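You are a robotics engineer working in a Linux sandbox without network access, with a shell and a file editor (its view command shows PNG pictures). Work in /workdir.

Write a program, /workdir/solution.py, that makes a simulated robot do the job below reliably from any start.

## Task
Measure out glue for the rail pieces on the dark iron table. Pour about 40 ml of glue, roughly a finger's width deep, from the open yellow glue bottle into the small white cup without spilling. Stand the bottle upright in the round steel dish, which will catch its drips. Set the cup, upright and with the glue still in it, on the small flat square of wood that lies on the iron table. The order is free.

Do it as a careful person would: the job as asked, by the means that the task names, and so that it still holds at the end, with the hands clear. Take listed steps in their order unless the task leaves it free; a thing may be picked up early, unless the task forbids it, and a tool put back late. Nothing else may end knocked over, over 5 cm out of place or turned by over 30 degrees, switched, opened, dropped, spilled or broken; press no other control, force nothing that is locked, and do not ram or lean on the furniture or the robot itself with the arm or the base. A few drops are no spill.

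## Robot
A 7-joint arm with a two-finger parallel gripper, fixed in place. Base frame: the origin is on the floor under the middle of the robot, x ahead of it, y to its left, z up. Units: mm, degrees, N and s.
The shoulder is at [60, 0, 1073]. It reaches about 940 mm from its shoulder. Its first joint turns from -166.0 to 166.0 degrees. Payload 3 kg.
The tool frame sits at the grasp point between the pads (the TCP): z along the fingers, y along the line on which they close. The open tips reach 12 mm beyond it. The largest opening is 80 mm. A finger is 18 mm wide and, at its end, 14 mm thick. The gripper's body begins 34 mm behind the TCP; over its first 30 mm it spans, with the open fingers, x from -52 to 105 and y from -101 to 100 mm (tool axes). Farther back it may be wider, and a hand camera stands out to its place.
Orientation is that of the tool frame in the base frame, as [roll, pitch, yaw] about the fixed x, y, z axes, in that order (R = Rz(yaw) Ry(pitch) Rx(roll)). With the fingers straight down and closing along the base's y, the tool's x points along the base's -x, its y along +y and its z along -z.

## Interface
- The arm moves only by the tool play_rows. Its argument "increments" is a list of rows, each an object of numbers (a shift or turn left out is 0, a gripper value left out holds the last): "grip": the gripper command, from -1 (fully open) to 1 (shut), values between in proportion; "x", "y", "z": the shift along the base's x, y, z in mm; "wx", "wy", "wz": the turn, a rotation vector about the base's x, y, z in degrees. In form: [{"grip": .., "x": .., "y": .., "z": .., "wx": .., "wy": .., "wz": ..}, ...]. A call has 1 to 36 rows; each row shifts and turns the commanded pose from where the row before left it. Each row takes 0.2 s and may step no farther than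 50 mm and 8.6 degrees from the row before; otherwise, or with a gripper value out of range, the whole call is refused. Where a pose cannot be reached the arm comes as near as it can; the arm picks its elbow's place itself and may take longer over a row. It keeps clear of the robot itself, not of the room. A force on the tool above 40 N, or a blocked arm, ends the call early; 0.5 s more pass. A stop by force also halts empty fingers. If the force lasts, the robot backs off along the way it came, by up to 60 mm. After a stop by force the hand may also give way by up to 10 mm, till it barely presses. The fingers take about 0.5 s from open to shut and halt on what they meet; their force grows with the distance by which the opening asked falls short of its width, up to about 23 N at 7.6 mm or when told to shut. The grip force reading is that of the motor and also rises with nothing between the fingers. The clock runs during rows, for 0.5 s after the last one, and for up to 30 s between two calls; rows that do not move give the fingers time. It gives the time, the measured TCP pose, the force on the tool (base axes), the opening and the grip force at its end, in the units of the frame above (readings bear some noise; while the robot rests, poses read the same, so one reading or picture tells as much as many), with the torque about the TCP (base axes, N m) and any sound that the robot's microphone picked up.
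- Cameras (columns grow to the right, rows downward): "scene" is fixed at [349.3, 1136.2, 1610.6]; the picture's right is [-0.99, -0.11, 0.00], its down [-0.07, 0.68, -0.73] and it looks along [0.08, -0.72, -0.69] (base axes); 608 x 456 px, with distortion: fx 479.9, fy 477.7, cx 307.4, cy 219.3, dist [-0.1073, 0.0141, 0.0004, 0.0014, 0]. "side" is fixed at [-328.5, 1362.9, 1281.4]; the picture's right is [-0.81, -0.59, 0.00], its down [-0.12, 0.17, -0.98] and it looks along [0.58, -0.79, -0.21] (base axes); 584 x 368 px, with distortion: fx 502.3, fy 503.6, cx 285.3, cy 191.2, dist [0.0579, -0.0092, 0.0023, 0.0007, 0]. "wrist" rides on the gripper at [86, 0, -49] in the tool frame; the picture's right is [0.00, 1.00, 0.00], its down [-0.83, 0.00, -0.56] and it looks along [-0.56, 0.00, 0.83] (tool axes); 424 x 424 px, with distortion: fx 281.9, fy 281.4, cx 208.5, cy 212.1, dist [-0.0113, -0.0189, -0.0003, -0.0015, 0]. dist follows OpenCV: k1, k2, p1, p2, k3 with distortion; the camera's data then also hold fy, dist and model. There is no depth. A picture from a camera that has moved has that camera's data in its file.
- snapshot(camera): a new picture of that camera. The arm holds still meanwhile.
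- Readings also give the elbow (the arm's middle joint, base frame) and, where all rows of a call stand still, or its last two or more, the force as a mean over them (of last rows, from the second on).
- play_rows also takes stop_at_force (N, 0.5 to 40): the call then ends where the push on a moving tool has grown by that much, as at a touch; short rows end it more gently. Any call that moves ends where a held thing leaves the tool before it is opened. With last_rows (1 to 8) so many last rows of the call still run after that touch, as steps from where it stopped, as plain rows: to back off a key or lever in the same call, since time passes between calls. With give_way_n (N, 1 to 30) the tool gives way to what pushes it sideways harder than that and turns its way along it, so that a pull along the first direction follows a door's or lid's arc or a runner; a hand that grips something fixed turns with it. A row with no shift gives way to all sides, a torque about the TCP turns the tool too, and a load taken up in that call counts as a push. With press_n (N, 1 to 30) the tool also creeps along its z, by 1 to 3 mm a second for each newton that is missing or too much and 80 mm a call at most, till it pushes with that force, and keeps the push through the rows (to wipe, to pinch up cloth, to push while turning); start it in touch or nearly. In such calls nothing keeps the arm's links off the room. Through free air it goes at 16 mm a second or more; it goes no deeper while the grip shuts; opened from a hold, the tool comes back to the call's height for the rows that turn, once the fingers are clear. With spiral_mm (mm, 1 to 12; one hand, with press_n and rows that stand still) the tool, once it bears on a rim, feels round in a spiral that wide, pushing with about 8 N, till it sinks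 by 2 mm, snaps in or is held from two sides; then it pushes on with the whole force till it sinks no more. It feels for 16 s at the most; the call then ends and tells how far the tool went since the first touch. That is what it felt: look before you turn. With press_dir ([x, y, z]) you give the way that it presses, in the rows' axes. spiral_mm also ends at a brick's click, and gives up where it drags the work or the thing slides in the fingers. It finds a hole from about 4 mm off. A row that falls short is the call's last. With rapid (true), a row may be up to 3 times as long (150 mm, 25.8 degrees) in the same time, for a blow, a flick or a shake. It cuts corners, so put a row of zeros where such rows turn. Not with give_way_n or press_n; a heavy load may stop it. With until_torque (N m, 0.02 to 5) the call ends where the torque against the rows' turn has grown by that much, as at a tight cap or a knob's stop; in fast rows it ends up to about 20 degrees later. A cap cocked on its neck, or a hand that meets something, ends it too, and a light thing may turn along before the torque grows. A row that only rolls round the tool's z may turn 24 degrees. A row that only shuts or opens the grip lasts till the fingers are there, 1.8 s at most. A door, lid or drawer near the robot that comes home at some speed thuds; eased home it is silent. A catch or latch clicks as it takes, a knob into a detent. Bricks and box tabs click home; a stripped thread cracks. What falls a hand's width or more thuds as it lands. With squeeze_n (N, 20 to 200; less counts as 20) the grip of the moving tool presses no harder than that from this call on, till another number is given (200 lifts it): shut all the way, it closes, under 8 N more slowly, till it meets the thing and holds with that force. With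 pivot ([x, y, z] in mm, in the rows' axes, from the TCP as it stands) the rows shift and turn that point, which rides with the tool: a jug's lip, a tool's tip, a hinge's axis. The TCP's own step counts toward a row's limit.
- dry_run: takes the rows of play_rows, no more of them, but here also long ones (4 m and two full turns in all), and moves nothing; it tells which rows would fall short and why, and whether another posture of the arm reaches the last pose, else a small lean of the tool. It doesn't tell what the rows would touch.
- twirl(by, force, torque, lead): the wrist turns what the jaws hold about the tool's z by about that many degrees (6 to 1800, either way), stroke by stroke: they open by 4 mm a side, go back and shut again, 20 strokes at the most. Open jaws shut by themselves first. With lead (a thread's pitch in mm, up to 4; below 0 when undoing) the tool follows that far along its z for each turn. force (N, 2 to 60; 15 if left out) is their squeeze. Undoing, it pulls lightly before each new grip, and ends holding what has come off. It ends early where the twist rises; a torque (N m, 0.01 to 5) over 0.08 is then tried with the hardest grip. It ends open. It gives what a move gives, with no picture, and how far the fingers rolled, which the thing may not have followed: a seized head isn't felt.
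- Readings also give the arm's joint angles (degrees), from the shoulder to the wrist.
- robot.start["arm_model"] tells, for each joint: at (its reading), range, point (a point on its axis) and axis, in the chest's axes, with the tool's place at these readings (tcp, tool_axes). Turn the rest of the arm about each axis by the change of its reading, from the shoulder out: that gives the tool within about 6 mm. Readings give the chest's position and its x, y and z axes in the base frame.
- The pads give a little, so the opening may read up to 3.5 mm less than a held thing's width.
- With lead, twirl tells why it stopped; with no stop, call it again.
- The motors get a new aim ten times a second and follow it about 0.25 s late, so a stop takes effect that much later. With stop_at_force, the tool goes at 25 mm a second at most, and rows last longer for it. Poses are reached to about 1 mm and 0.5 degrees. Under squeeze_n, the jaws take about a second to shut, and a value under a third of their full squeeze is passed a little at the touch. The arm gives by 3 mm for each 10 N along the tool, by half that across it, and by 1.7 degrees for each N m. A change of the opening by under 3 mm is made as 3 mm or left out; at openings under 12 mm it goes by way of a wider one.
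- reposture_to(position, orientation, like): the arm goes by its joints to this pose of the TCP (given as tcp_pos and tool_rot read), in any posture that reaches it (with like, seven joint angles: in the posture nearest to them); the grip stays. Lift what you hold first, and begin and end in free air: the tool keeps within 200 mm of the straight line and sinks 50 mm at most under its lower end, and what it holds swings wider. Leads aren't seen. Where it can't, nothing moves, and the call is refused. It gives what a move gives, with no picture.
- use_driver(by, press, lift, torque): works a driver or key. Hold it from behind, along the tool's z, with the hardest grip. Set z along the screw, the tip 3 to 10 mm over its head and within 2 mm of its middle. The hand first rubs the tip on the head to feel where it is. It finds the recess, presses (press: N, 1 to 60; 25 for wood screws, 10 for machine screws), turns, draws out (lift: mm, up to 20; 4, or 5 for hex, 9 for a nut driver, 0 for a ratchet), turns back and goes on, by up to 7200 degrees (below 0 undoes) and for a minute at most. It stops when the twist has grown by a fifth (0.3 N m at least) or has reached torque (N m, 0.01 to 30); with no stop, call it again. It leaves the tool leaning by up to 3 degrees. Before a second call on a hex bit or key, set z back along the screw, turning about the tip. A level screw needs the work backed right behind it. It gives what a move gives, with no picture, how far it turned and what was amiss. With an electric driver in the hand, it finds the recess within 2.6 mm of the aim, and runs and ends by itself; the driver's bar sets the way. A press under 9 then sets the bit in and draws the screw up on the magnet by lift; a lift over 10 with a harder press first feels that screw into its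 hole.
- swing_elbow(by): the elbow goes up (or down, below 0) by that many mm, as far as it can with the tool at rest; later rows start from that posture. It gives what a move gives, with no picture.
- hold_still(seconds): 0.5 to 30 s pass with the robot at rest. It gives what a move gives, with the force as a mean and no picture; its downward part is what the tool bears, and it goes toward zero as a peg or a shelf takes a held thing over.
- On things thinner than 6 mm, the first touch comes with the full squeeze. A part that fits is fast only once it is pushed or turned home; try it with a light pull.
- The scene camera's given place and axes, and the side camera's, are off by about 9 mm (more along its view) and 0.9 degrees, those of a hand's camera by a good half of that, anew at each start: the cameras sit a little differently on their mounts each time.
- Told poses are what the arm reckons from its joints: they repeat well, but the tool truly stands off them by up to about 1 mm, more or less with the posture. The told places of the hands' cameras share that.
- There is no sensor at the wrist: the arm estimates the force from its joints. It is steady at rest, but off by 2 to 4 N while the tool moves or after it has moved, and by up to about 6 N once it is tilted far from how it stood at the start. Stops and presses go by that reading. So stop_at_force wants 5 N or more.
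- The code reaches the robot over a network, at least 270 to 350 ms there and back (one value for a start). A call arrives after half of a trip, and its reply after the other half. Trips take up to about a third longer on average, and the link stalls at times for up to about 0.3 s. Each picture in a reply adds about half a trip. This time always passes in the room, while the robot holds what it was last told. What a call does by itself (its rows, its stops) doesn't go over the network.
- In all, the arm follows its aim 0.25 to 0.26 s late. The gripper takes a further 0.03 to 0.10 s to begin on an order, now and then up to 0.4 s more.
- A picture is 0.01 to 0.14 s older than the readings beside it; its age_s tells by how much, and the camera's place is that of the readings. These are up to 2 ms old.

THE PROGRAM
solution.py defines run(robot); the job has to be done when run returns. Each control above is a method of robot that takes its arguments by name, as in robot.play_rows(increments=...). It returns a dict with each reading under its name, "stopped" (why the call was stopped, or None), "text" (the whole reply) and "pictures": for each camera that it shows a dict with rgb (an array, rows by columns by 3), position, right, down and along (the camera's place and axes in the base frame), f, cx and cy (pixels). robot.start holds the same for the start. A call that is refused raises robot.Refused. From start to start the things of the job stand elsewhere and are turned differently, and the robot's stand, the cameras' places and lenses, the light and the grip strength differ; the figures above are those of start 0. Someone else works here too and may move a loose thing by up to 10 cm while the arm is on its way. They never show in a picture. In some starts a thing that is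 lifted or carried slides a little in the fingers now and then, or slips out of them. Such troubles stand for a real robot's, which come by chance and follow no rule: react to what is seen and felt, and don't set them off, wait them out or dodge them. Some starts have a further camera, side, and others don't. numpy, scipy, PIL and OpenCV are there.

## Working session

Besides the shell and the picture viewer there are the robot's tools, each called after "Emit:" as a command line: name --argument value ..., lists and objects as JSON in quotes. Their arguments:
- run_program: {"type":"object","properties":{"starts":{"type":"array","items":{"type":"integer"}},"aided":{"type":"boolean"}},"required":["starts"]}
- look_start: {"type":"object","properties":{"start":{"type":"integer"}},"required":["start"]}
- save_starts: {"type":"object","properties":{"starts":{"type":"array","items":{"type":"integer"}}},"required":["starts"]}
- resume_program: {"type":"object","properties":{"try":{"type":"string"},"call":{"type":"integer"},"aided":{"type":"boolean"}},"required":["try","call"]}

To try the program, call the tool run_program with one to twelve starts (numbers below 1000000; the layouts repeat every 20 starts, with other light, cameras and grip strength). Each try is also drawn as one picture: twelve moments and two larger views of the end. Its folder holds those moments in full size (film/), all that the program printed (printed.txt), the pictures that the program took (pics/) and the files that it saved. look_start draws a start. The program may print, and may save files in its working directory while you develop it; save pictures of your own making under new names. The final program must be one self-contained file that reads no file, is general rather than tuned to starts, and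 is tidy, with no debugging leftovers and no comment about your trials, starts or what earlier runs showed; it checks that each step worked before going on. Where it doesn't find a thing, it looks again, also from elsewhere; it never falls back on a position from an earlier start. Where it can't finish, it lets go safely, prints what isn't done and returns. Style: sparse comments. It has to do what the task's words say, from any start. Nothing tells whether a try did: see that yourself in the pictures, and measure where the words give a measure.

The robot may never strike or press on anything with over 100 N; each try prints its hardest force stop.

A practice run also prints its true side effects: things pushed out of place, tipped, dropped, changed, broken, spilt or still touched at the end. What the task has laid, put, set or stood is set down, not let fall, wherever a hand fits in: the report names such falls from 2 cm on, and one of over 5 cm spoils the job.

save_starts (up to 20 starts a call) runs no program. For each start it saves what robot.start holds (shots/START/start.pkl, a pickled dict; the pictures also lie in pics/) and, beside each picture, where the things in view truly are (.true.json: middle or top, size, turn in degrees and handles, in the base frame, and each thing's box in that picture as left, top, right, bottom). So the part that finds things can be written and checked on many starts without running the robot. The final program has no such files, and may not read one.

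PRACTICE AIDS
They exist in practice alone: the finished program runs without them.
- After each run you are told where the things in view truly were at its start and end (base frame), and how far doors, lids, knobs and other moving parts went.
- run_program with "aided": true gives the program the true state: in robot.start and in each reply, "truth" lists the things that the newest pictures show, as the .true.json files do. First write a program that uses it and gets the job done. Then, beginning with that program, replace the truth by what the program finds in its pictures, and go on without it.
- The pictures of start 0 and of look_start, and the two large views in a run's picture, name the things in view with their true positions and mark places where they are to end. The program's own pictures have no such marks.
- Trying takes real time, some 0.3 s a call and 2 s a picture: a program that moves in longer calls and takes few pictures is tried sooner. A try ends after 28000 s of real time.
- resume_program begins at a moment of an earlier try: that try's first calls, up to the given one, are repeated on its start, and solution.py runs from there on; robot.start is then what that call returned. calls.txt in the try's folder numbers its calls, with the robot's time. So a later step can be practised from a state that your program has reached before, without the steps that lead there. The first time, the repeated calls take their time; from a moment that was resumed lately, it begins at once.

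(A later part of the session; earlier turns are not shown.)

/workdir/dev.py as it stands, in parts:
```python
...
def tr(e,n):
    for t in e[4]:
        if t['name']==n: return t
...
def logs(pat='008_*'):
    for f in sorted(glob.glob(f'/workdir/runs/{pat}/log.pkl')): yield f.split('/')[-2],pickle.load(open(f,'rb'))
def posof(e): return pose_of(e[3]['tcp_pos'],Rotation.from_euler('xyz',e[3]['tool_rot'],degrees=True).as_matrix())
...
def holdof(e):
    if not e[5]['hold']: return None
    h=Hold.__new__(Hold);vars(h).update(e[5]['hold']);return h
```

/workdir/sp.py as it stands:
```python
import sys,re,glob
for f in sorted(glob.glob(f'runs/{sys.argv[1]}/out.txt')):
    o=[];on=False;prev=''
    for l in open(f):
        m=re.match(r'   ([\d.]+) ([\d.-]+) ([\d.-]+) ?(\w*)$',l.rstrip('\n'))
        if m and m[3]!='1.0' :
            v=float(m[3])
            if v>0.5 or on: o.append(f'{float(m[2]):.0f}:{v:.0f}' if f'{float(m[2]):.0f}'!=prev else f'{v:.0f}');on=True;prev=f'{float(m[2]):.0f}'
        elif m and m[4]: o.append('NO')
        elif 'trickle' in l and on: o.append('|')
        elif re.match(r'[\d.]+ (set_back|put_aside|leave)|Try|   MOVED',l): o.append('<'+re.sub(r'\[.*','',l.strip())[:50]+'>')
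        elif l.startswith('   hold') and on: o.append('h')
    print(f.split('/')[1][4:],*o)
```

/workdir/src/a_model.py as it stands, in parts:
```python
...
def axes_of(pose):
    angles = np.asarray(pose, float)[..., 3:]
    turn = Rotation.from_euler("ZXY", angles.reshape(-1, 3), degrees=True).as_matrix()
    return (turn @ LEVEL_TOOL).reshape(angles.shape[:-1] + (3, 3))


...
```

```bash
cd /workdir; cat src/*.py > solution.py; cp solution.py keep_028.py; python sp.py '027_*'
```

```text
start506 <MOVED glue cup > 72:1 h 73:1 6 74:8 76:13 77:15 78:15 79:20 80:25 81:28 71:31 31 32 | 79:34 80:35 81:36 82:38 72:41 40 h 38 h <Trying again: the bottle did not come to stand whe> <215.6 put_aside > <Trying again: the bottle did not come to stand whe> <232.6 put_aside > <Trying again: the bottle did not come to stand whe> <246.0 put_aside > <Trying again: the bottle did not come to stand whe> <259.6 put_aside > <Trying again: the bottle did not come to stand whe> <273.2 put_aside > h <Trying again: the bottle did not come to stand whe> <286.9 put_aside > <Trying again: the bottle did not come to stand whe> <300.2 put_aside > <Trying again: the bottle did not come to stand whe> <313.4 put_aside > <Trying again: the bottle did not come to stand whe> <326.8 put_aside > <Trying again: the bottle did not come to stand whe> <340.0 put_aside > <Trying again: the bottle did not come to stand whe> <353.4 put_aside > <Trying again: the bottle did not come to stand whe> <366.8 put_aside > <Trying again: the bottle did not come to stand whe> <380.1 put_aside > <Trying again: the bottle did not come to stand whe> <393.2 put_aside > <Trying again: the bottle did not come to stand whe> <406.4 put_aside > <Trying again: the bottle did not come to stand whe> <419.7 leave > <419.7 put_aside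 > <433.1 set_back >
start605 71:4 72:8 73:11 74:14 76:15 77:21 h 78:28 79:35 69:42 42 41 0:41 40 41
start608 80:1 81:6 82:11 83:15 84:15 22 85:33 75:38 37 37 0:12 12 12 33 32 33
start611 79:1 80:3 81:8 82:-1 15 83:15 84:23 31 74:36 37 37 0:36 35 34
start614 74:2 76:6 77:8 78:15 79:15 80:20 81:28 71:42 42 42 0:45 45 44
start617 <MOVED glue cup > 73:2 74:5 76:8 77:15 78:15 79:18 80:27 81:33 71:40 40 40 0:42 42 41
```

```bash
cd /workdir; grep -v '^   [0-9.]* [0-9.]* [0-9.]*$' runs/027_start506/out.txt | sed -n 12,48p | cut -c1-190; python - <<'E'
from dev import *
n,L=next(logs('027_start506'))
for i,e in enumerate(L):
    if e[1]=='wrist' and e[5]['held']=='bottle' and tr(e,B) and ('gauge' not in e[0] or i%6==0) and i<112:
        h=holdof(e);p=posof(e);t=tr(e,B);foot=p[:3]+axes_of(p)@h.foot;ax=axes_of(p)@h.axes[:,2]
        print(i,e[0][-22:],e[3]['time_s'],'pitch',round(p[5],1),'est tilt',round(np.degrees(np.arccos(ax[2])),1),'true',t['tilt'],'dc',(foot+84*ax-t['centre']).round(),e[3]['width'])
E
```

```text
   49.1 43.4 1.0 
51.5 hover wood [391. 584. 916. -96.   9.  85.] 4.6 42.9
56.2 set_down wood [437. 381. 973. -96.   9.  85.] 4.5 43.3
   rev {} b[-1.  0.  0.] d[1. 0. 0.] w[1. 1. 0.]
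   rev {} b[-1.  0.  0.] d[1. 0. 0.] w[1. 1. 0.]
   stop 66.6 stopped in row 19: the force on the tool changed by as much  [437.0, 381.8, 923.0] 4.6 [0.7, 1.0, 0.1]
   rev {} b[-1.  0.  0.] d[1. 0. 0.] w[1. 1. 0.]
   rev {'c': 3} b[-1.  0.  0.] c[0. 1. 0.] d[1. 0. 0.] w[1. 1. 0.]
71.7 pour [430. 386. 994. -96.   9.  85.] 39.6 0.0
71.7 take bottle [430. 386. 994. -96.   9.  85.] 39.6 0.0
   rev {'b': 1} b[-0. -0.  0.] c[0. 1. 0.] d[1. 0. 0.] w[1. 1. 0.]
   87.5 150.4 1.0 
   89.8 140.7 1.0 
   92.0 130.9 1.0 
   94.0 121.3 1.0 
   96.2 110.8 1.0 
   98.8 111.1 1.0 
   hold [-106.3   -0.4   32.7] 14.1
   rev {} c[0. 1. 0.] d[1. 0. 0.] w[1. 1. 0.]
115.2 trickle [ 522.  340. 1055.  144.   -1.   64.] 62.1 42.3
   hold [-106.6   -0.9   32.9] 15.8
   hold [-105.8   -0.8   38. ] 18.3
   hold [-107.7   -0.7   39.8] 19.1
175.8 trickle [ 513.  347. 1001.  144.   -1.   98.] 62.0 42.9
   hold [-110.    -0.9   29.8] 15.7
195.9 put bottle [ 546.  324. 1070.  144.   -0.   16.] 62.0 42.2
195.9 hover dish [ 546.  324. 1070.  144.   -0.   16.] 62.0 42.2
   hold [-122.1    0.3   52. ] 21.8
200.7 set_down dish [ 588.  550. 1038.   95.    0.   16.] 62.0 42.1
   rev {} c[ 0. -0.  0.] d[1. 0. 0.] w[1. 1. 0.]
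   rev {} c[ 0. -0.  0.] d[1. 0. 0.] w[1. 1. 0.]
   rev {} c[ 0. -0.  0.] d[1. 0. 0.] w[1. 1. 0.]
Trying again: the bottle did not come to stand where it should.
215.6 put_aside [ 587.  546. 1057.   95.   -0.   22.] 62.0 41.9
215.6 hover [ 587.  546. 1057.   95.   -0.   22.] 62.0 41.9
222.5 set_down [ 865.  368. 1043.   71.   -0.   22.] 62.0 42.3
Trying again: the bottle did not come to stand where it should.
32 pour/take/check_hold 100.9 pitch 14.3 est tilt 0.2 true 0 dc [-1. -0.  0.] 62.1
33 pour/carry/check_hold 109.4 pitch 14.4 est tilt 0.5 true 0 dc [-0. -0.  0.] 62.1
34 pour/settled 109.4 pitch 14.4 est tilt 0.5 true 0 dc [-0. -0.  0.] 62.1
36 pour/gauge/gauge 115.2 pitch 64.0 est tilt 49.9 true 50 dc [-0. -1.  1.] 62.1
42 trickle/gauge/gauge 126.2 pitch 73.9 est tilt 58.1 true 52 dc [ 2. -2.  5.] 62.1
48 trickle/gauge/gauge 138.2 pitch 84.2 est tilt 65.9 true 60 dc [ 2. -3.  4.] 62.0
54 trickle/gauge/gauge 150.3 pitch 92.4 est tilt 73.3 true 66 dc [ 4. -4.  6.] 62.0
60 trickle/gauge/gauge 162.3 pitch 99.0 est tilt 79.9 true 72 dc [ 3. -3.  7.] 62.0
66 trickle/gauge/gauge 177.8 pitch 99.0 est tilt 79.9 true 72 dc [ 4. -3.  7.] 62.0
72 put/carry/check_hold 200.7 pitch 15.7 est tilt 0.3 true 12 dc [  0. -13.  -3.] 62.0
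73 put/set_down/settled 203.4 pitch 21.7 est tilt 0.2 true 6 dc [  1.  -5. -21.] 62.0
75 put/set_down/settled 206.3 pitch 21.7 est tilt 0.2 true 6 dc [  0.  -5. -21.] 62.0
77 put/set_down 212.3 pitch 21.7 est tilt 0.2 true 6 dc [  1.  -5. -21.] 62.0
79 aside/carry/check_hold 222.5 pitch 22.0 est tilt 0.2 true 5 dc [ -1.  -6. -21.] 62.0
80 aside/carry/check_hold 235.8 pitch 22.1 est tilt 0.3 true 5 dc [ -2.  -7. -21.] 62.0
81 aside/carry/check_hold 249.4 pitch 21.9 est tilt 0.3 true 5 dc [ -2.  -6. -21.] 62.0
82 aside/carry/check_hold 263.0 pitch 22.0 est tilt 0.3 true 5 dc [ -1.  -6. -21.] 62.0
83 aside/carry/check_hold 276.4 pitch 22.1 est tilt 0.4 true 5 dc [ -2.  -6. -21.] 62.0
84 aside/carry/check_hold 290.1 pitch 21.9 est tilt 0.4 true 5 dc [ -2.  -6. -16.] 62.0
85 aside/carry/check_hold 303.3 pitch 22.0 est tilt 0.4 true 5 dc [ -1.  -5. -16.] 62.0
86 aside/carry/check_hold 316.6 pitch 22.1 est tilt 0.5 true 5 dc [ -1.  -6. -17.] 62.0
87 aside/carry/check_hold 329.9 pitch 22.2 est tilt 0.5 true 5 dc [ -1.  -6. -16.] 62.0
88 aside/carry/check_hold 343.2 pitch 22.0 est tilt 0.3 true 5 dc [ -1.  -6. -16.] 62.0
89 aside/carry/check_hold 356.6 pitch 22.1 est tilt 0.3 true 5 dc [ -1.  -6. -17.] 62.0
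90 aside/carry/check_hold 369.9 pitch 22.0 est tilt 0.4 true 5 dc [ -2.  -6. -17.] 62.0
91 aside/carry/check_hold 383.1 pitch 22.1 est tilt 0.5 true 5 dc [ -1.  -5. -16.] 62.0
92 aside/carry/check_hold 396.2 pitch 22.1 est tilt 0.5 true 5 dc [ -1.  -6. -17.] 62.0
93 aside/carry/check_hold 409.5 pitch 21.9 est tilt 0.3 true 5 dc [ -1.  -5. -17.] 62.0
94 aside/carry/check_hold 422.9 pitch 22.0 est tilt 0.3 true 5 dc [ -2.  -5. -16.] 62.0
```

```bash
cd /workdir && wc -l src/*.py && cat src/a_model.py && cat src/g_job.py
```

```text
  235 src/a_model.py
  206 src/b_see.py
  151 src/bb_things.py
  113 src/c_plan.py
   76 src/d_move.py
   57 src/e_grasp.py
  239 src/f_eyes.py
  452 src/g_job.py
 1529 total
"""Sets the cup on the wooden square, pours 40 ml of glue into it and stands the bottle in the dish.

Units are mm and degrees. A pose is [x, y, z, heading, lean, pitch] of the TCP: pitch 0 has the
fingers level and the camera on top, pitch 90 has them straight down.
"""
import contextlib
import copy
import itertools
from typing import Callable, NamedTuple

import cv2
import numpy as np
from scipy import ndimage
from scipy.optimize import least_squares
from scipy.spatial.transform import Rotation

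TABLE = 860.0
BOTTLE_R, BOTTLE_H, SHOULDER_H, NECK_H, NECK_R = 32.0, 168.0, 135.0, 148.0, 16.0
CUP_R, CUP_FOOT_R, CUP_H, CUP_FLOOR, CUP_WALL = 41.1, 31.4, 52.5, 2.5, 1.0
DISH_R, DISH_H, DISH_FLOOR_R, DISH_FLOOR = 75.0, 41.5, 62.0, 14.0
JAR_R, JAR_H = 36.0, 86.0
WOOD_L, WOOD_W, WOOD_H = 85.0, 70.0, 19.5
GRIP_PITCH, GRIP_BACK, GRIP_HEIGHT, HIGHEST_GRIP = 14.0, 3.0, 100.0, 119.0  # on the bottle
CUP_OPENING, FULL_OPENING = 40.0, 80.0
WANTED_ML = 40.0
PUDDLE_ML = 15.0  # thick glue needs this much to cover the floor of the cup
DRY_TILT = 50.0  # even a full bottle does not run at this tilt
POUR_STEPS = (55, 70, 85), (2.0, 1.3, 0.8)  # by tilt, the degrees of a step that keep the stream steady
STEP_ML = (0, 40), (3.0, 7.0)  # by the glue poured so far, what such a step adds
STEP_ROWS = 9  # a step with its picture lasts as long as this many rows
AFTER_FLOW_ML = 6.5  # still arrives once the bottle is being tipped back
LEVEL_LAG = 2.5  # ml by which the level in the cup shows too little after a pour

# The saw's furniture as x, y and z ranges, from where the fence crosses the table's front edge.
FURNITURE = np.array([
    [(-75, 1100), (-1100, 714), (700, TABLE)],  # table and front rail
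    [(0, 760), (-59, 59), (800, 922)],  # fence
    [(-85, 0), (-38, 38), (800, 924)],
    [(575, 1100), (-1000, 620), (922, 947)],  # clamped panel
    [(352, 1200), (201, 215), (975, 1009)],  # clamp bars, each with its jaw
    [(540, 588), (182, 234), (922, 1045)],
    [(352, 1200), (-627, -613), (975, 1009)],
    [(540, 588), (-646, -594), (922, 1045)],
    [(352, 560), (-211, -197), (888, 922)],
    [(540, 580), (-230, -178), (860, 970)],
    [(352, 560), (556, 570), (888, 922)],
    [(540, 580), (537, 589), (860, 970)],
], float)

CAMERA_AT, CAMERA_ALONG = np.array([86.0, 0.0, -49.0]), np.array([-0.56, 0.0, 0.83])
UP = np.array([0.0, 0.0, 1.0])
LEVEL_TOOL = np.array([[0.0, 0.0, 1.0], [0.0, -1.0, 0.0], [1.0, 0.0, 0.0]])


class Trouble(Exception):
    """A step did not work."""


class Blocked(Trouble):
    """No safe move was found."""


class Gone(Trouble):
    """A thing is nowhere to be seen."""


def unit(angle):
    a = np.radians(angle)
    return np.stack([np.cos(a), np.sin(a), 0 * a], -1)


def yaw_matrix(angle):
    return Rotation.from_euler("z", angle, degrees=True).as_matrix()


def swing_matrix(angle):
    return Rotation.from_euler("y", angle, degrees=True).as_matrix()


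def wrap(angle):
    return (angle + 180) % 360 - 180


def norm(v):
    return np.linalg.norm(v, axis=-1)


def bearing(v):
    return np.degrees(np.arctan2(v[..., 1], v[..., 0]))


def axes_of(pose):
    angles = np.asarray(pose, float)[..., 3:]
    turn = Rotation.from_euler("ZXY", angles.reshape(-1, 3), degrees=True).as_matrix()
    return (turn @ LEVEL_TOOL).reshape(angles.shape[:-1] + (3, 3))


def pose_of(position, axes):
    return np.r_[position, Rotation.from_matrix(axes @ LEVEL_TOOL.T).as_euler("ZXY", degrees=True)]


def raised(pose, by):
    pose = np.array(pose, float)
    pose[..., 2] += by
    return pose


def between(poses, counts):
    """Poses along a polyline, with a given number of steps on each leg."""
    legs = [np.linspace(a, b, n + 1, axis=-2)[..., 1:, :] for a, b, n in zip(poses, poses[1:], counts)]
    return np.concatenate(legs, -2)


def hand_balls(opening):
    """Spheres (x, y, z, radius) that cover the hand, in the tool frame."""
    balls = [(0, y, -56, 22) for y in np.linspace(-80, 80, 9)]
    balls += [(0, y, -94, 32) for y in np.linspace(-72, 72, 6)]
    balls += [(-35, y, z, 20) for y in (-7, 7) for z in (-58, -80)]
    balls += [(97, 0, -65, 24), (70, 0, -80, 10), (50, 0, -92, 12), (0, 75, -128, 16), (-43, -43, -122, 28)]
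    for side in (-1, 1):
        balls += [(0, side * (opening / 2 + out), z, r)
                  for out, z, r in ((7, 4, 9), (8, -6, 10), (15, -20, 11), (17, -32, 11))]
    return np.array(balls, float)


def ring_balls(radius, height, ball, count=10):
    centres = (radius - ball) * unit(np.arange(count) * 360 / count) + height * UP
    return np.c_[centres, np.full(count, ball)]


BOTTLE_BALLS = np.r_[[(0, 0, h, BOTTLE_R) for h in (32, 52, 72, 92, 112)], ring_balls(BOTTLE_R + 1, 4, 5),
                     ring_balls(BOTTLE_R + 1, SHOULDER_H - 3, 5), ring_balls(NECK_R + 1, BOTTLE_H - 3, 4, 6)]
CUP_BALLS = np.r_[[(0, 0, 30, 30)], ring_balls(CUP_FOOT_R + 1, 4, 5), ring_balls(CUP_R + 2, CUP_H - 5, 6)]


def carried(balls, position, axes):
    centres = balls[:, :3] @ np.swapaxes(axes, -1, -2) + position[..., None, :]
    return np.concatenate([centres, np.broadcast_to(balls[:, 3:], centres.shape[:-1] + (1,))], -1)


class Arm:
    """Kinematics for many postures at once."""

    def __init__(self, start):
        model, chest = start["arm_model"], np.array(start["chest position"])
        self.at, self.limits = np.array(model["at"]), np.array(model["range"])
        self.points = np.array(model["point"]) + chest
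        self.axes = np.array(model["axis"]) / norm(np.array(model["axis"]))[:, None]
        self.tcp = np.array(model["tcp"]) + chest
        self.tool = Rotation.from_matrix(np.array(model["tool_axes"]).T).as_matrix()
        self.shoulder = self.points[0]
        self.cross = np.array([np.cross(np.eye(3), axis) for axis in self.axes])

    def forward(self, q):
        a = np.radians(q - self.at)[..., None, None]
        turns = np.eye(3) + np.sin(a) * self.cross + (1 - np.cos(a)) * (self.cross @ self.cross)
        frame, shift = np.broadcast_to(np.eye(3), q.shape[:-1] + (3, 3)), 0.0
        points, axes = [], []
        for i in range(7):
            points.append(frame @ self.points[i] + shift)
            axes.append(frame @ self.axes[i])
            frame = frame @ turns[..., i, :, :]
            shift = points[-1] - frame @ self.points[i]
        return frame @ self.tcp + shift, frame @ self.tool, np.stack(points, -2), np.stack(axes, -2)

    def solve(self, q, poses, rounds):
        """The nearest postures that reach the poses, and by how many mm they miss."""
        goal = axes_of(poses)
        for _ in range(rounds):
            tcp, tool, points, axes = self.forward(q)
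            turn = Rotation.from_matrix(goal @ np.swapaxes(tool, 1, 2)).as_rotvec()
            error = np.c_[(poses[:, :3] - tcp) / 300, turn]
            jt = np.concatenate([np.cross(axes, tcp[:, None] - points) / 300, axes], -1)
            step = (jt @ np.linalg.solve(np.swapaxes(jt, 1, 2) @ jt + 1e-3 * np.eye(6), error[..., None]))[..., 0]
            step /= np.maximum(1, np.abs(step).max(1, keepdims=True) / 0.3)
            q = np.clip(q + np.degrees(step), *self.limits.T)
        return q, 300 * norm(error)

    def follow(self, q, paths):
        q = np.broadcast_to(q, (len(paths), 7))
        postures, miss = [], 0
        for i in range(paths.shape[1]):
            q, error = self.solve(q, paths[:, i], 4)
            postures.append(q)
            miss = np.maximum(miss, error)
        return np.stack(postures, 1), miss

    def strain(self, q):
        """Zero for an easy posture; grows near a joint's end, a straight wrist or elbow or a locked shoulder."""
        room = np.minimum(q - self.limits[:, 0], self.limits[:, 1] - q)
        cost = (np.maximum(0, 1 - room / 22) ** 2).sum(-1) * 2
        cost += np.maximum(0, 1 - np.abs(q[..., 1]) / 18) * np.maximum(0, 50 - np.abs(np.abs(q[..., 2]) - 90)) / 22
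        return cost + np.maximum(0, (30 - q[..., 5]) / 15) ** 2 + np.maximum(0, (45 - q[..., 3]) / 20) ** 2

    def balls(self, q):
        _, _, points, axes = self.forward(q)
        wrist, fore, hinge, along = points[..., 4, :], axes[..., 4, :], axes[..., 5, :], axes[..., 6, :]
        head = points[..., 6, :] - 107 * along
        spheres = [(wrist - back * fore + side * hinge, r) for back, side, r in (
            (384, 0, 65), (330, 0, 58), (270, 0, 58), (200, 45, 52), (140, 75, 42), (70, 85, 42),
            (0, 78, 56), (0, 20, 52), (0, -22, 52))]
        spheres += [((wrist + head) / 2, 50)] + [(head + d * along, 48) for d in (-38, 0, 38, 68)]
        return np.stack([np.concatenate([c, np.full(c.shape[:-1] + (1,), r)], -1) for c, r in spheres], -2)


class Room:
    """The furniture, placed in the base frame, and upright cylinders (x, y, radius, top)."""

    def __init__(self, origin, yaw):
        self.origin, self.yaw, self.frame = np.r_[origin[:2], 0.0], yaw, yaw_matrix(yaw)

    def to_base(self, points):
        return np.asarray(points, float) @ self.frame.T + self.origin

    def to_table(self, points):
        return (np.asarray(points, float) - self.origin) @ self.frame

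    def overhead_bars(self):
        return [self.to_base(grid((x[0] - 3, 600), y + (-3, 3), z + (-3, 3))) for x, y, z in FURNITURE[[4, 6]]]

    def clearance(self, balls, cylinders, table=True):
        """The least gap of each set of spheres (the last axis but one) to anything."""
        centres, radii = balls[..., :3].astype(np.float32), balls[..., 3].astype(np.float32)
        local = self.to_table(centres).astype(np.float32)
        gap = np.full(radii.shape, 1e3, np.float32)
        flat = local.reshape(-1, 3)
        boxes = FURNITURE[0 if table else 1:].astype(np.float32)
        for box in boxes[((boxes[..., 0] < flat.max(0) + 110) & (boxes[..., 1] > flat.min(0) - 110)).all(1)]:
            out = [np.maximum(np.maximum(low - local[..., i], local[..., i] - high), 0)
                   for i, (low, high) in enumerate(box)]
            gap = np.minimum(gap, np.sqrt(out[0] ** 2 + out[1] ** 2 + out[2] ** 2))
        for x, y, radius, top in cylinders:
            out = np.maximum(np.hypot(centres[..., 0] - x, centres[..., 1] - y) - radius, 0)
            gap = np.minimum(gap, np.hypot(out, np.maximum(centres[..., 2] - top, 0)))
        return (gap - radii).min(-1)


class Job:
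    SAFE_HEIGHT = 1210.0
    STATIONS = ((270, 200, 135), (300, 150, 195), (300, 20, 250), (150, 300, 180), (420, 120, 150),
                (420, -100, 220), (300, 450, 130), (150, 0, 240))

    def __init__(self, robot):
        self.move, self.arm = Mover(robot), Arm(robot.start)
        self.eyes = Eyes(robot, self.move, self.arm)
        self.planner = self.held = self.hold = self.heading = self.lips = None
        self.vacated, self.crowded, self.regrips = [], False, 0
        self.tilt, self.wet_tilt, self.poured, self.pours = 0.0, np.inf, 0.0, 0

    def obstacles(self, *left_out):
        return self.eyes.cylinders(self.held, *left_out)

    def ways_up(self):
        above = raised(self.move.pose, max(0, self.SAFE_HEIGHT - self.move.pose[2]))
        return np.array([above, backed(above, 60)])

    def reach(self, ways, cost, opening, target=None, wanted=25):
        """Takes the empty hand to the start of the best of these approaches and returns that approach."""
        cost = cost + self.planner.hand_cost(ways, hand_balls(opening), self.obstacles(target), wanted)
        ranked = np.argsort(cost)[:np.isfinite(cost).sum()]
        for first in range(0, min(len(ranked), 160), 40):
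            some = ranked[first:first + 40]
            way = self.reach_any(ways[some], cost[some], opening)
            if way is not None:
                return way
        raise Blocked(f"there is no clear way to the {target or 'next viewpoint'}")

    def reach_any(self, ways, cost, opening):
        move, planner, things = self.move, self.planner, self.obstacles()
        wide = max(opening, move.width)
        direct, corners, q = planner.routes(move.pose, move.q, ways[:, 0], wide, things)
        direct += cost + planner.arm_cost(q, ways, things)[0] + 5 * move.cramped
        if direct.min() > cost.min() + 1:
            tops = raised(ways[:, 0], np.maximum(0, self.SAFE_HEIGHT - ways[:, 0, 2]))
            rising, ways_up, q = planner.routes(move.pose, move.q, self.ways_up(), wide, things)
            other, postures = planner.repostures(q[rising.argmin()], tops, ways, wide, things)
            other += cost + rising.min() + 0.7
            if other.min() < direct.min():
                with contextlib.suppress(Blocked):
                    move.go(ways_up[rising.argmin()], opening=opening)
                if move.pose[2] < self.SAFE_HEIGHT - 60:
                    raise Blocked("the hand does not get clear of the table")
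                move.reposture(tops[other.argmin()], postures[other.argmin()])
                move.go(ways[other.argmin(), 0])
                return ways[other.argmin()]
        if not np.isfinite(direct.min()):
            return None
        move.go(corners[direct.argmin()], opening=opening)
        return ways[direct.argmin()]

    def visit(self, poses, cost=0.0):
        """Goes to the best of these poses in free air, if any can be reached."""
        try:
            self.reach(poses[:, None], cost, FULL_OPENING, wanted=60)
        except Blocked:
            return False
        return True

    def view_table(self, stations):
        """Wrist pictures of the table, each station being a point on it and a heading, in its frame."""
        room, views = self.planner.room, []
        for x, y, heading in stations:
            poses = camera_poses(room.to_base([x, y, TABLE]), (450, 390), room.yaw + heading + np.array([0, -25, 25]),
                                 (68, 80))
            if self.visit(poses, np.abs(poses[:, 3] - poses[0, 3]) / 80 + norm(poses - poses[0]) / 500):
                views.append(self.eyes.wrist())
        return views

    def survey(self):
        move, eyes, views = self.move, self.eyes, []
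        ahead = bearing(eyes.scene_middle() - self.arm.shoulder)
        side = np.sign(wrap(bearing(move.pose - np.r_[self.arm.shoulder, 0, 0, 0]) - ahead)) or 1
        for turn in side * np.array([22, -22, -60, 60]):
            move.go([*(self.arm.shoulder + 400 * unit(ahead + turn))[:2], 1290, 180 + ahead + 0.3 * turn, 0, 92])
            views.append(eyes.wrist())
            if len(views) > 1 and eyes.find_room(views):
                break
        else:
            raise Trouble("the iron table was not found")
        self.planner = Planner(self.arm, eyes.room)
        eyes.study(views + self.view_table(self.STATIONS[:3]))
        self.planner = Planner(self.arm, eyes.room)
        self.locate(self.STATIONS[::-1])
        eyes.align_scene()

    def locate(self, stations=STATIONS):
        """Looks from further places for whatever is missing."""
< truncated lines 338-371 >
...turn False

    def take(self, name):
        move, at, failures = self.move, self.eyes.at, 0
        for _ in range(6):
            place = at[name]
            if name == "cup":
                way = self.reach(*cup_grips(place), CUP_OPENING, name)
            else:
                way = self.reach(*bottle_grips(place, bearing(place - self.arm.shoulder)), FULL_OPENING, name, 16)
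            if self.settled(name):
                way[:, :3] += at[name] - place
                if self.close_in(name, way, failures < 2):
                    break
                failures += self.settled(name)
        else:
            self.eyes.lose(name)
            raise Trouble(f"could not grip the {name}")
        self.held, self.hold = name, Hold(move.pose, at[name], THINGS[name].balls)
        if at[name][2] < TABLE + 5:
            self.vacated.insert(0, at[name])
        lifts = np.tile(raised(move.pose, 12), (9, 1))
        lifts[1:, :3] += 6 * unit(np.arange(0, 360, 45.0))
        move.go(self.planner.freest(lifts, np.r_[hand_balls(move.width), self.hold.balls], self.obstacles()), 12)
        self.check_hold()
        if self.needs_new_grip():
            self.set_back(at[name])
            self.take(name)

    def needs_new_grip(self):
        """Tells whether the bottle has slid so far that its shoulder is close to the pads."""
        slid = self.held == "bottle" and self.hold.height > HIGHEST_GRIP and self.regrips < 3
        self.regrips += slid
        return slid

    def holding(self):
        return THINGS[self.held].gripped(self.move.width)

    def check_hold(self):
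        if not self.holding():
            raise Trouble(f"the {self.held} left the fingers")
        if self.held == "bottle":
            self.eyes.update_hold(self.hold)

    def carry(self, corners):
        self.move.go(corners[:2], 18, 5)
        self.move.go(corners[[1, 1, 2, 3, 4]], 25, 5.5)
        self.check_hold()

    def hover(self, place, support=None):
        """Brings the held thing over a place, in a way that leaves room to set it down and withdraw."""
        move, planner, hold = self.move, self.planner, self.hold
        below, beside = self.eyes.cylinders(*set(THINGS) - {support}), self.obstacles(support)
        for step in (12.0, 3.0):
            headings = move.pose[3] + np.arange(-180, 180, step)
            downs = hold.pose_for(place, headings)
            overs = raised(downs, 50)
            paths = np.concatenate([approaches(overs, downs), between([downs, *self.withdrawal(downs)], (1, 3))], 1)
            cost, corners, q = planner.routes(move.pose, move.q, overs, move.width, beside, hold, below)
            cost += planner.hand_cost(paths, hand_balls(THINGS[self.held].opening), self.obstacles(), 16)
            cost += planner.hand_cost(paths[:, :6], hold.balls, beside, 3, table=False)
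            cost += planner.arm_cost(q, paths, self.obstacles())[0]
            if np.isfinite(cost.min()):
                self.carry(corners[cost.argmin()])
                return headings[cost.argmin()]
        raise Blocked(f"there is no clear way for the {self.held} to the {support or 'table'}")

    def withdrawal(self, poses):
        if self.held == "cup":
            return [(poses + out_of_cup(poses)) / 2, out_of_cup(poses)]
        return [backed(poses, 16), backed(poses, 28, 85)]

    def lower(self, height):
        """Goes down by touch to a little under this height of the TCP. Tells whether it met something."""
        move = self.move
        for force in (6, 9, 13):
            drops = np.arange(2, max(move.aim[2] - height + 8, 3), 2)
            touched = not move.play([raised(move.aim, -drop) for drop in drops], stop_at_force=force)
            if not touched or move.pose[2] < height + 4 or not self.holding():
                break
        return touched

    def set_down(self, place, heading, support=None):
        """Lowers the held thing and lets go if it stands as it should. Tells whether it did."""
        move, down = self.move, self.hold.pose_for(place, heading)
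        for height in (50, 32):
            move.go(raised(down, height), 18, 4)
            if support and not self.settled(support):
                return False
        stands = self.lower(down[2]) and move.pose[2] < down[2] + 17
        if not self.holding():
            raise Trouble(f"the {self.held} left the fingers")
        moved = support and self.eyes.review(support, self.held, self.hold).get(support, np.inf) > 9
        if stands and not moved:
            self.eyes.at[self.held] = place
            self.let_go()
            return True
        move.go(raised(down, 50), 18)
        if not moved or support in self.eyes.missing():
            self.eyes.lose(support)
            raise Trouble(f"the {self.held} did not come to stand where it should")
        return False

    def set_back(self, place):
        self.lower(self.hold.pose_for(place, 0)[2])
        self.let_go()

    def let_go(self):
        self.move.set_opening(THINGS[self.held].opening)
        corners, self.held, self.hold = self.withdrawal(self.move.aim), None, None
        self.move.go(corners, 18)

    def put(self, name):
        support = THINGS[name].support
        if self.held != name:
            self.take(name)
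        for _ in range(4):
            seat = self.eyes.seat(support)
            if self.set_down(seat, self.hover(seat, support), support):
                self.settled(name)
                return
        raise Trouble(f"the {support} does not stay in one place")

    def go_to_pour(self):
        move, planner, things, cup = self.move, self.planner, self.obstacles(), self.eyes.at["cup"]
        for step in (12.0, 4.0):
            headings = np.arange(0, 360, step)
            lips = pour_lips(planner.room, self.hold, cup, headings, things)
            arcs, fall = self.hold.pose_for(lips, headings[:, None], TILTS, LIP), lips[:, -5, 2] - cup[2] - CUP_H
            cost, corners, q = planner.routes(move.pose, move.q, arcs[:, 0], move.width, things, self.hold)
            cost += planner.arm_cost(q, arcs, things)[0] + np.where(fall < 130, fall / 25, np.inf)
            if np.isfinite(cost.min()):
                self.heading, self.lips = headings[cost.argmin()], lips[cost.argmin()]
                return self.carry(corners[cost.argmin()])
        raise Blocked("there is no room to pour")

    def tipped(self, tilts):
        lips = np.stack([np.interp(tilts, TILTS, column) for column in self.lips.T], -1)
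        return self.hold.pose_for(lips, self.heading, tilts, LIP)

    def tip_to(self, tilt, rate=4.0, first=()):
        """Tips the bottle with its lip over the cup, about rate degrees a row, by way of the tilts in first."""
        offset = self.move.aim - self.tipped(self.tilt)
        offset[3] = wrap(offset[3])
        tilts = np.r_[self.tilt, first]
        count = int(max(abs(tilt - tilts[-1]) / rate, norm(offset) / 6) + 1)
        tilts = np.r_[tilts[:-1], np.linspace(tilts[-1], tilt, count + 1)]
        done = self.move.play((self.tipped(tilts) + offset * np.linspace(1, 0, len(tilts))[:, None])[1:])
        self.tilt = self.move.aim[5] - self.hold.pitch
        if not done:
            raise Trouble(f"tipping was stopped: {self.move.reply['stopped']}")

    def gauge(self):
        """Measures the glue in the cup and keeps the bottle's lip aimed at the cup."""
        cup = self.eyes.at["cup"]
        volume = self.eyes.gauge(self.hold)
        self.lips = self.lips + self.eyes.at["cup"] - cup
        self.tilt = self.move.aim[5] - self.hold.pitch
        return volume

    def pour(self):
        if self.held != "bottle":
            self.take("bottle")
        for _ in range(4):
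            self.go_to_pour()
            if self.needs_new_grip():
                return self.put_aside()
            if self.settled("cup"):
                break
        else:
            raise Trouble("the cup does not stay in one place")
        self.tip_to(DRY_TILT)
        self.poured = max(self.poured, self.gauge() or 0)
        while self.short_of_glue():
            if np.isfinite(self.wet_tilt):
                self.tip_to(self.wet_tilt - 2, 3)
            self.trickle()
            self.pours += 1
            self.move.wait(3)
            self.poured = resting_volume(self.gauge) or self.poured
        self.tip_to(0)

    def trickle(self):
        """Tips the bottle further, step by step, until enough glue is on its way, and then back.

        The level in the cup can lag behind, so a running bottle is also reckoned to add some glue at each step.
        """
        before, blind = self.poured, 0
        while self.tilt < TILTS[-1]:
            volume = self.gauge()
            blind = blind + 1 if volume is None and self.tilt > DRY_TILT + 10 else 0
            if blind > 2:
                self.eyes.lose("cup")
                raise Trouble("cannot see into the cup")
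            if volume is not None:
                self.poured = max(before, volume, 0.6 * self.poured + 0.4 * volume)
            step, gain = np.interp(self.tilt, *POUR_STEPS), np.interp(self.poured, *STEP_ML)
            if self.poured > before + 4 or self.tilt > self.wet_tilt:
                self.wet_tilt = self.tilt
                share = max(0, (WANTED_ML - AFTER_FLOW_ML - self.poured) / gain)
                if share < 1:
                    self.poured += share * gain + AFTER_FLOW_ML
                    rows = np.arange(1, share * STEP_ROWS)
                    return self.tip_to(self.tilt - 10, first=self.tilt + step * rows / STEP_ROWS)
                self.poured += gain
            self.tip_to(self.tilt + step * (not blind))
        self.tip_to(self.tilt - 10)

    def short_of_glue(self):
        return self.poured < WANTED_ML - 6 and self.pours < 4

    def inspect(self, name, distance, turns=np.arange(-90, 91, 30)):
        """Looks at a thing from close by."""
        middle = self.eyes.at[name] + THINGS[name].height / 2 * UP
        poses = camera_poses(middle, (distance, distance + 60), self.move.pose[3] + turns, (34, 46, 60))
        self.visit(poses, poses[:, 5] / 30)
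        self.settled(name)

    def undone(self):
        eyes = self.eyes
        checks = (("the cup is not on the wood", self.held != "cup" and eyes.stands_on("cup", "wood")),
                  (f"the cup holds {self.poured:.0f} ml of glue", -6 <= self.poured - WANTED_ML <= 10),
                  ("the bottle is not in the dish", self.held != "bottle" and eyes.stands_on("bottle", "dish")))
        return [text for text, done in checks if not done]

    def next_step(self):
        bottle_away = self.held != "bottle" and self.eyes.stands_on("bottle", "dish")
        if self.held == "cup" or not self.eyes.stands_on("cup", "wood"):
            bottle_first = self.held == "bottle" or self.crowded and not self.held and not bottle_away
            return lambda: self.put("bottle" if bottle_first else "cup")
        if self.short_of_glue():
            return self.pour
        return None if bottle_away else lambda: self.put("bottle")

    def check_result(self):
        """Tells whether a last look from close by leaves nothing to do."""
        self.inspect("bottle", 300)
        volumes = []
        for turns in (np.arange(-90, 91, 30), np.array([-90, -60, 60, 90])):
            self.inspect("cup", 210, turns)
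            volume = resting_volume(self.eyes.gauge)
            if volume is not None:
                volumes.append(volume)
                if abs(volume - self.poured) < 7:
                    break
        if len(volumes) == 2:  # it takes two views to overrule what was measured while pouring
            self.poured = float(np.median([self.poured, *volumes]))
        return self.next_step() is None

    def lose_held(self):
        """Notes that the held thing will have to be looked for, under the hand."""
        self.eyes.at[self.held] = np.r_[(self.move.pose[:3] + axes_of(self.move.pose) @ self.hold.foot)[:2], TABLE]
        self.eyes.lose(self.held)

    def recover(self, keep_holding):
        """Rights the bottle and, unless the next step can go on with what is held, frees the hand."""
        if not self.held:
            ways_out = np.array([backed(self.move.pose, *way) for way in ((10, 10), (0, 40), (45, 25), (30, 90))])
            with contextlib.suppress(Blocked):
                self.move.go(self.planner.freest(ways_out, hand_balls(self.move.width), self.obstacles()), 12)
        elif not self.holding():
            self.lose_held()
            if self.move.width > NECK_R and self.tilt < 1:  # the fingers have caught the bottle's neck
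                self.lower(TABLE + NECK_H + 10)
            self.tilt = 0.0
            self.let_go()
        else:
            if self.tilt > 1:
                self.tip_to(0)
            if not keep_holding:
                self.put_aside()

    def put_aside(self):
        """Stands the bottle in the dish, or else sets the held thing on a spot that is known to be free."""
        spots = [(place, None) for place in self.vacated]
        if self.held == "bottle" and "dish" in self.eyes.at:
            spots.insert(0, (self.eyes.seat("dish"), "dish"))
        for place, support in spots:
            with contextlib.suppress(Blocked):
                if self.set_down(place, self.hover(place, support), support):
                    return
        raise Blocked(f"there is nowhere to put the {self.held}")

    def work(self):
        self.survey()
        setback = None
        for _ in range(18):
            try:
                if setback or self.eyes.missing():
                    self.recover(keep_holding=not isinstance(setback, Blocked) and not self.eyes.missing())
                self.locate()
                step, setback = self.next_step(), None
                if step:
                    step()
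                elif self.check_result():
                    return
            except Gone:
                raise
            except Trouble as trouble:
                print(f"Trying again: {trouble}.")
                self.crowded |= isinstance(trouble, Blocked)
                setback = trouble
        raise Trouble("too many things went wrong")

    def leave(self):
        """Ends with the hand empty and clear of everything."""
        with contextlib.suppress(Trouble):
            if self.held:
                self.recover(keep_holding=False)
        with contextlib.suppress(Trouble):
            if self.held:
                self.lose_held()
                self.set_back(TABLE * UP)
        with contextlib.suppress(Trouble):
            if self.planner:
                self.visit(self.ways_up())


def run(robot):
    job = Job(robot)
    try:
        job.work()
    except Trouble as trouble:
        print(f"Giving up: {trouble}.")
        job.leave()
    undone = job.undone()
    print("Not done: " + "; ".join(undone) + "." if undone else f"Done, with about {job.poured:.0f} ml in the cup.")
```

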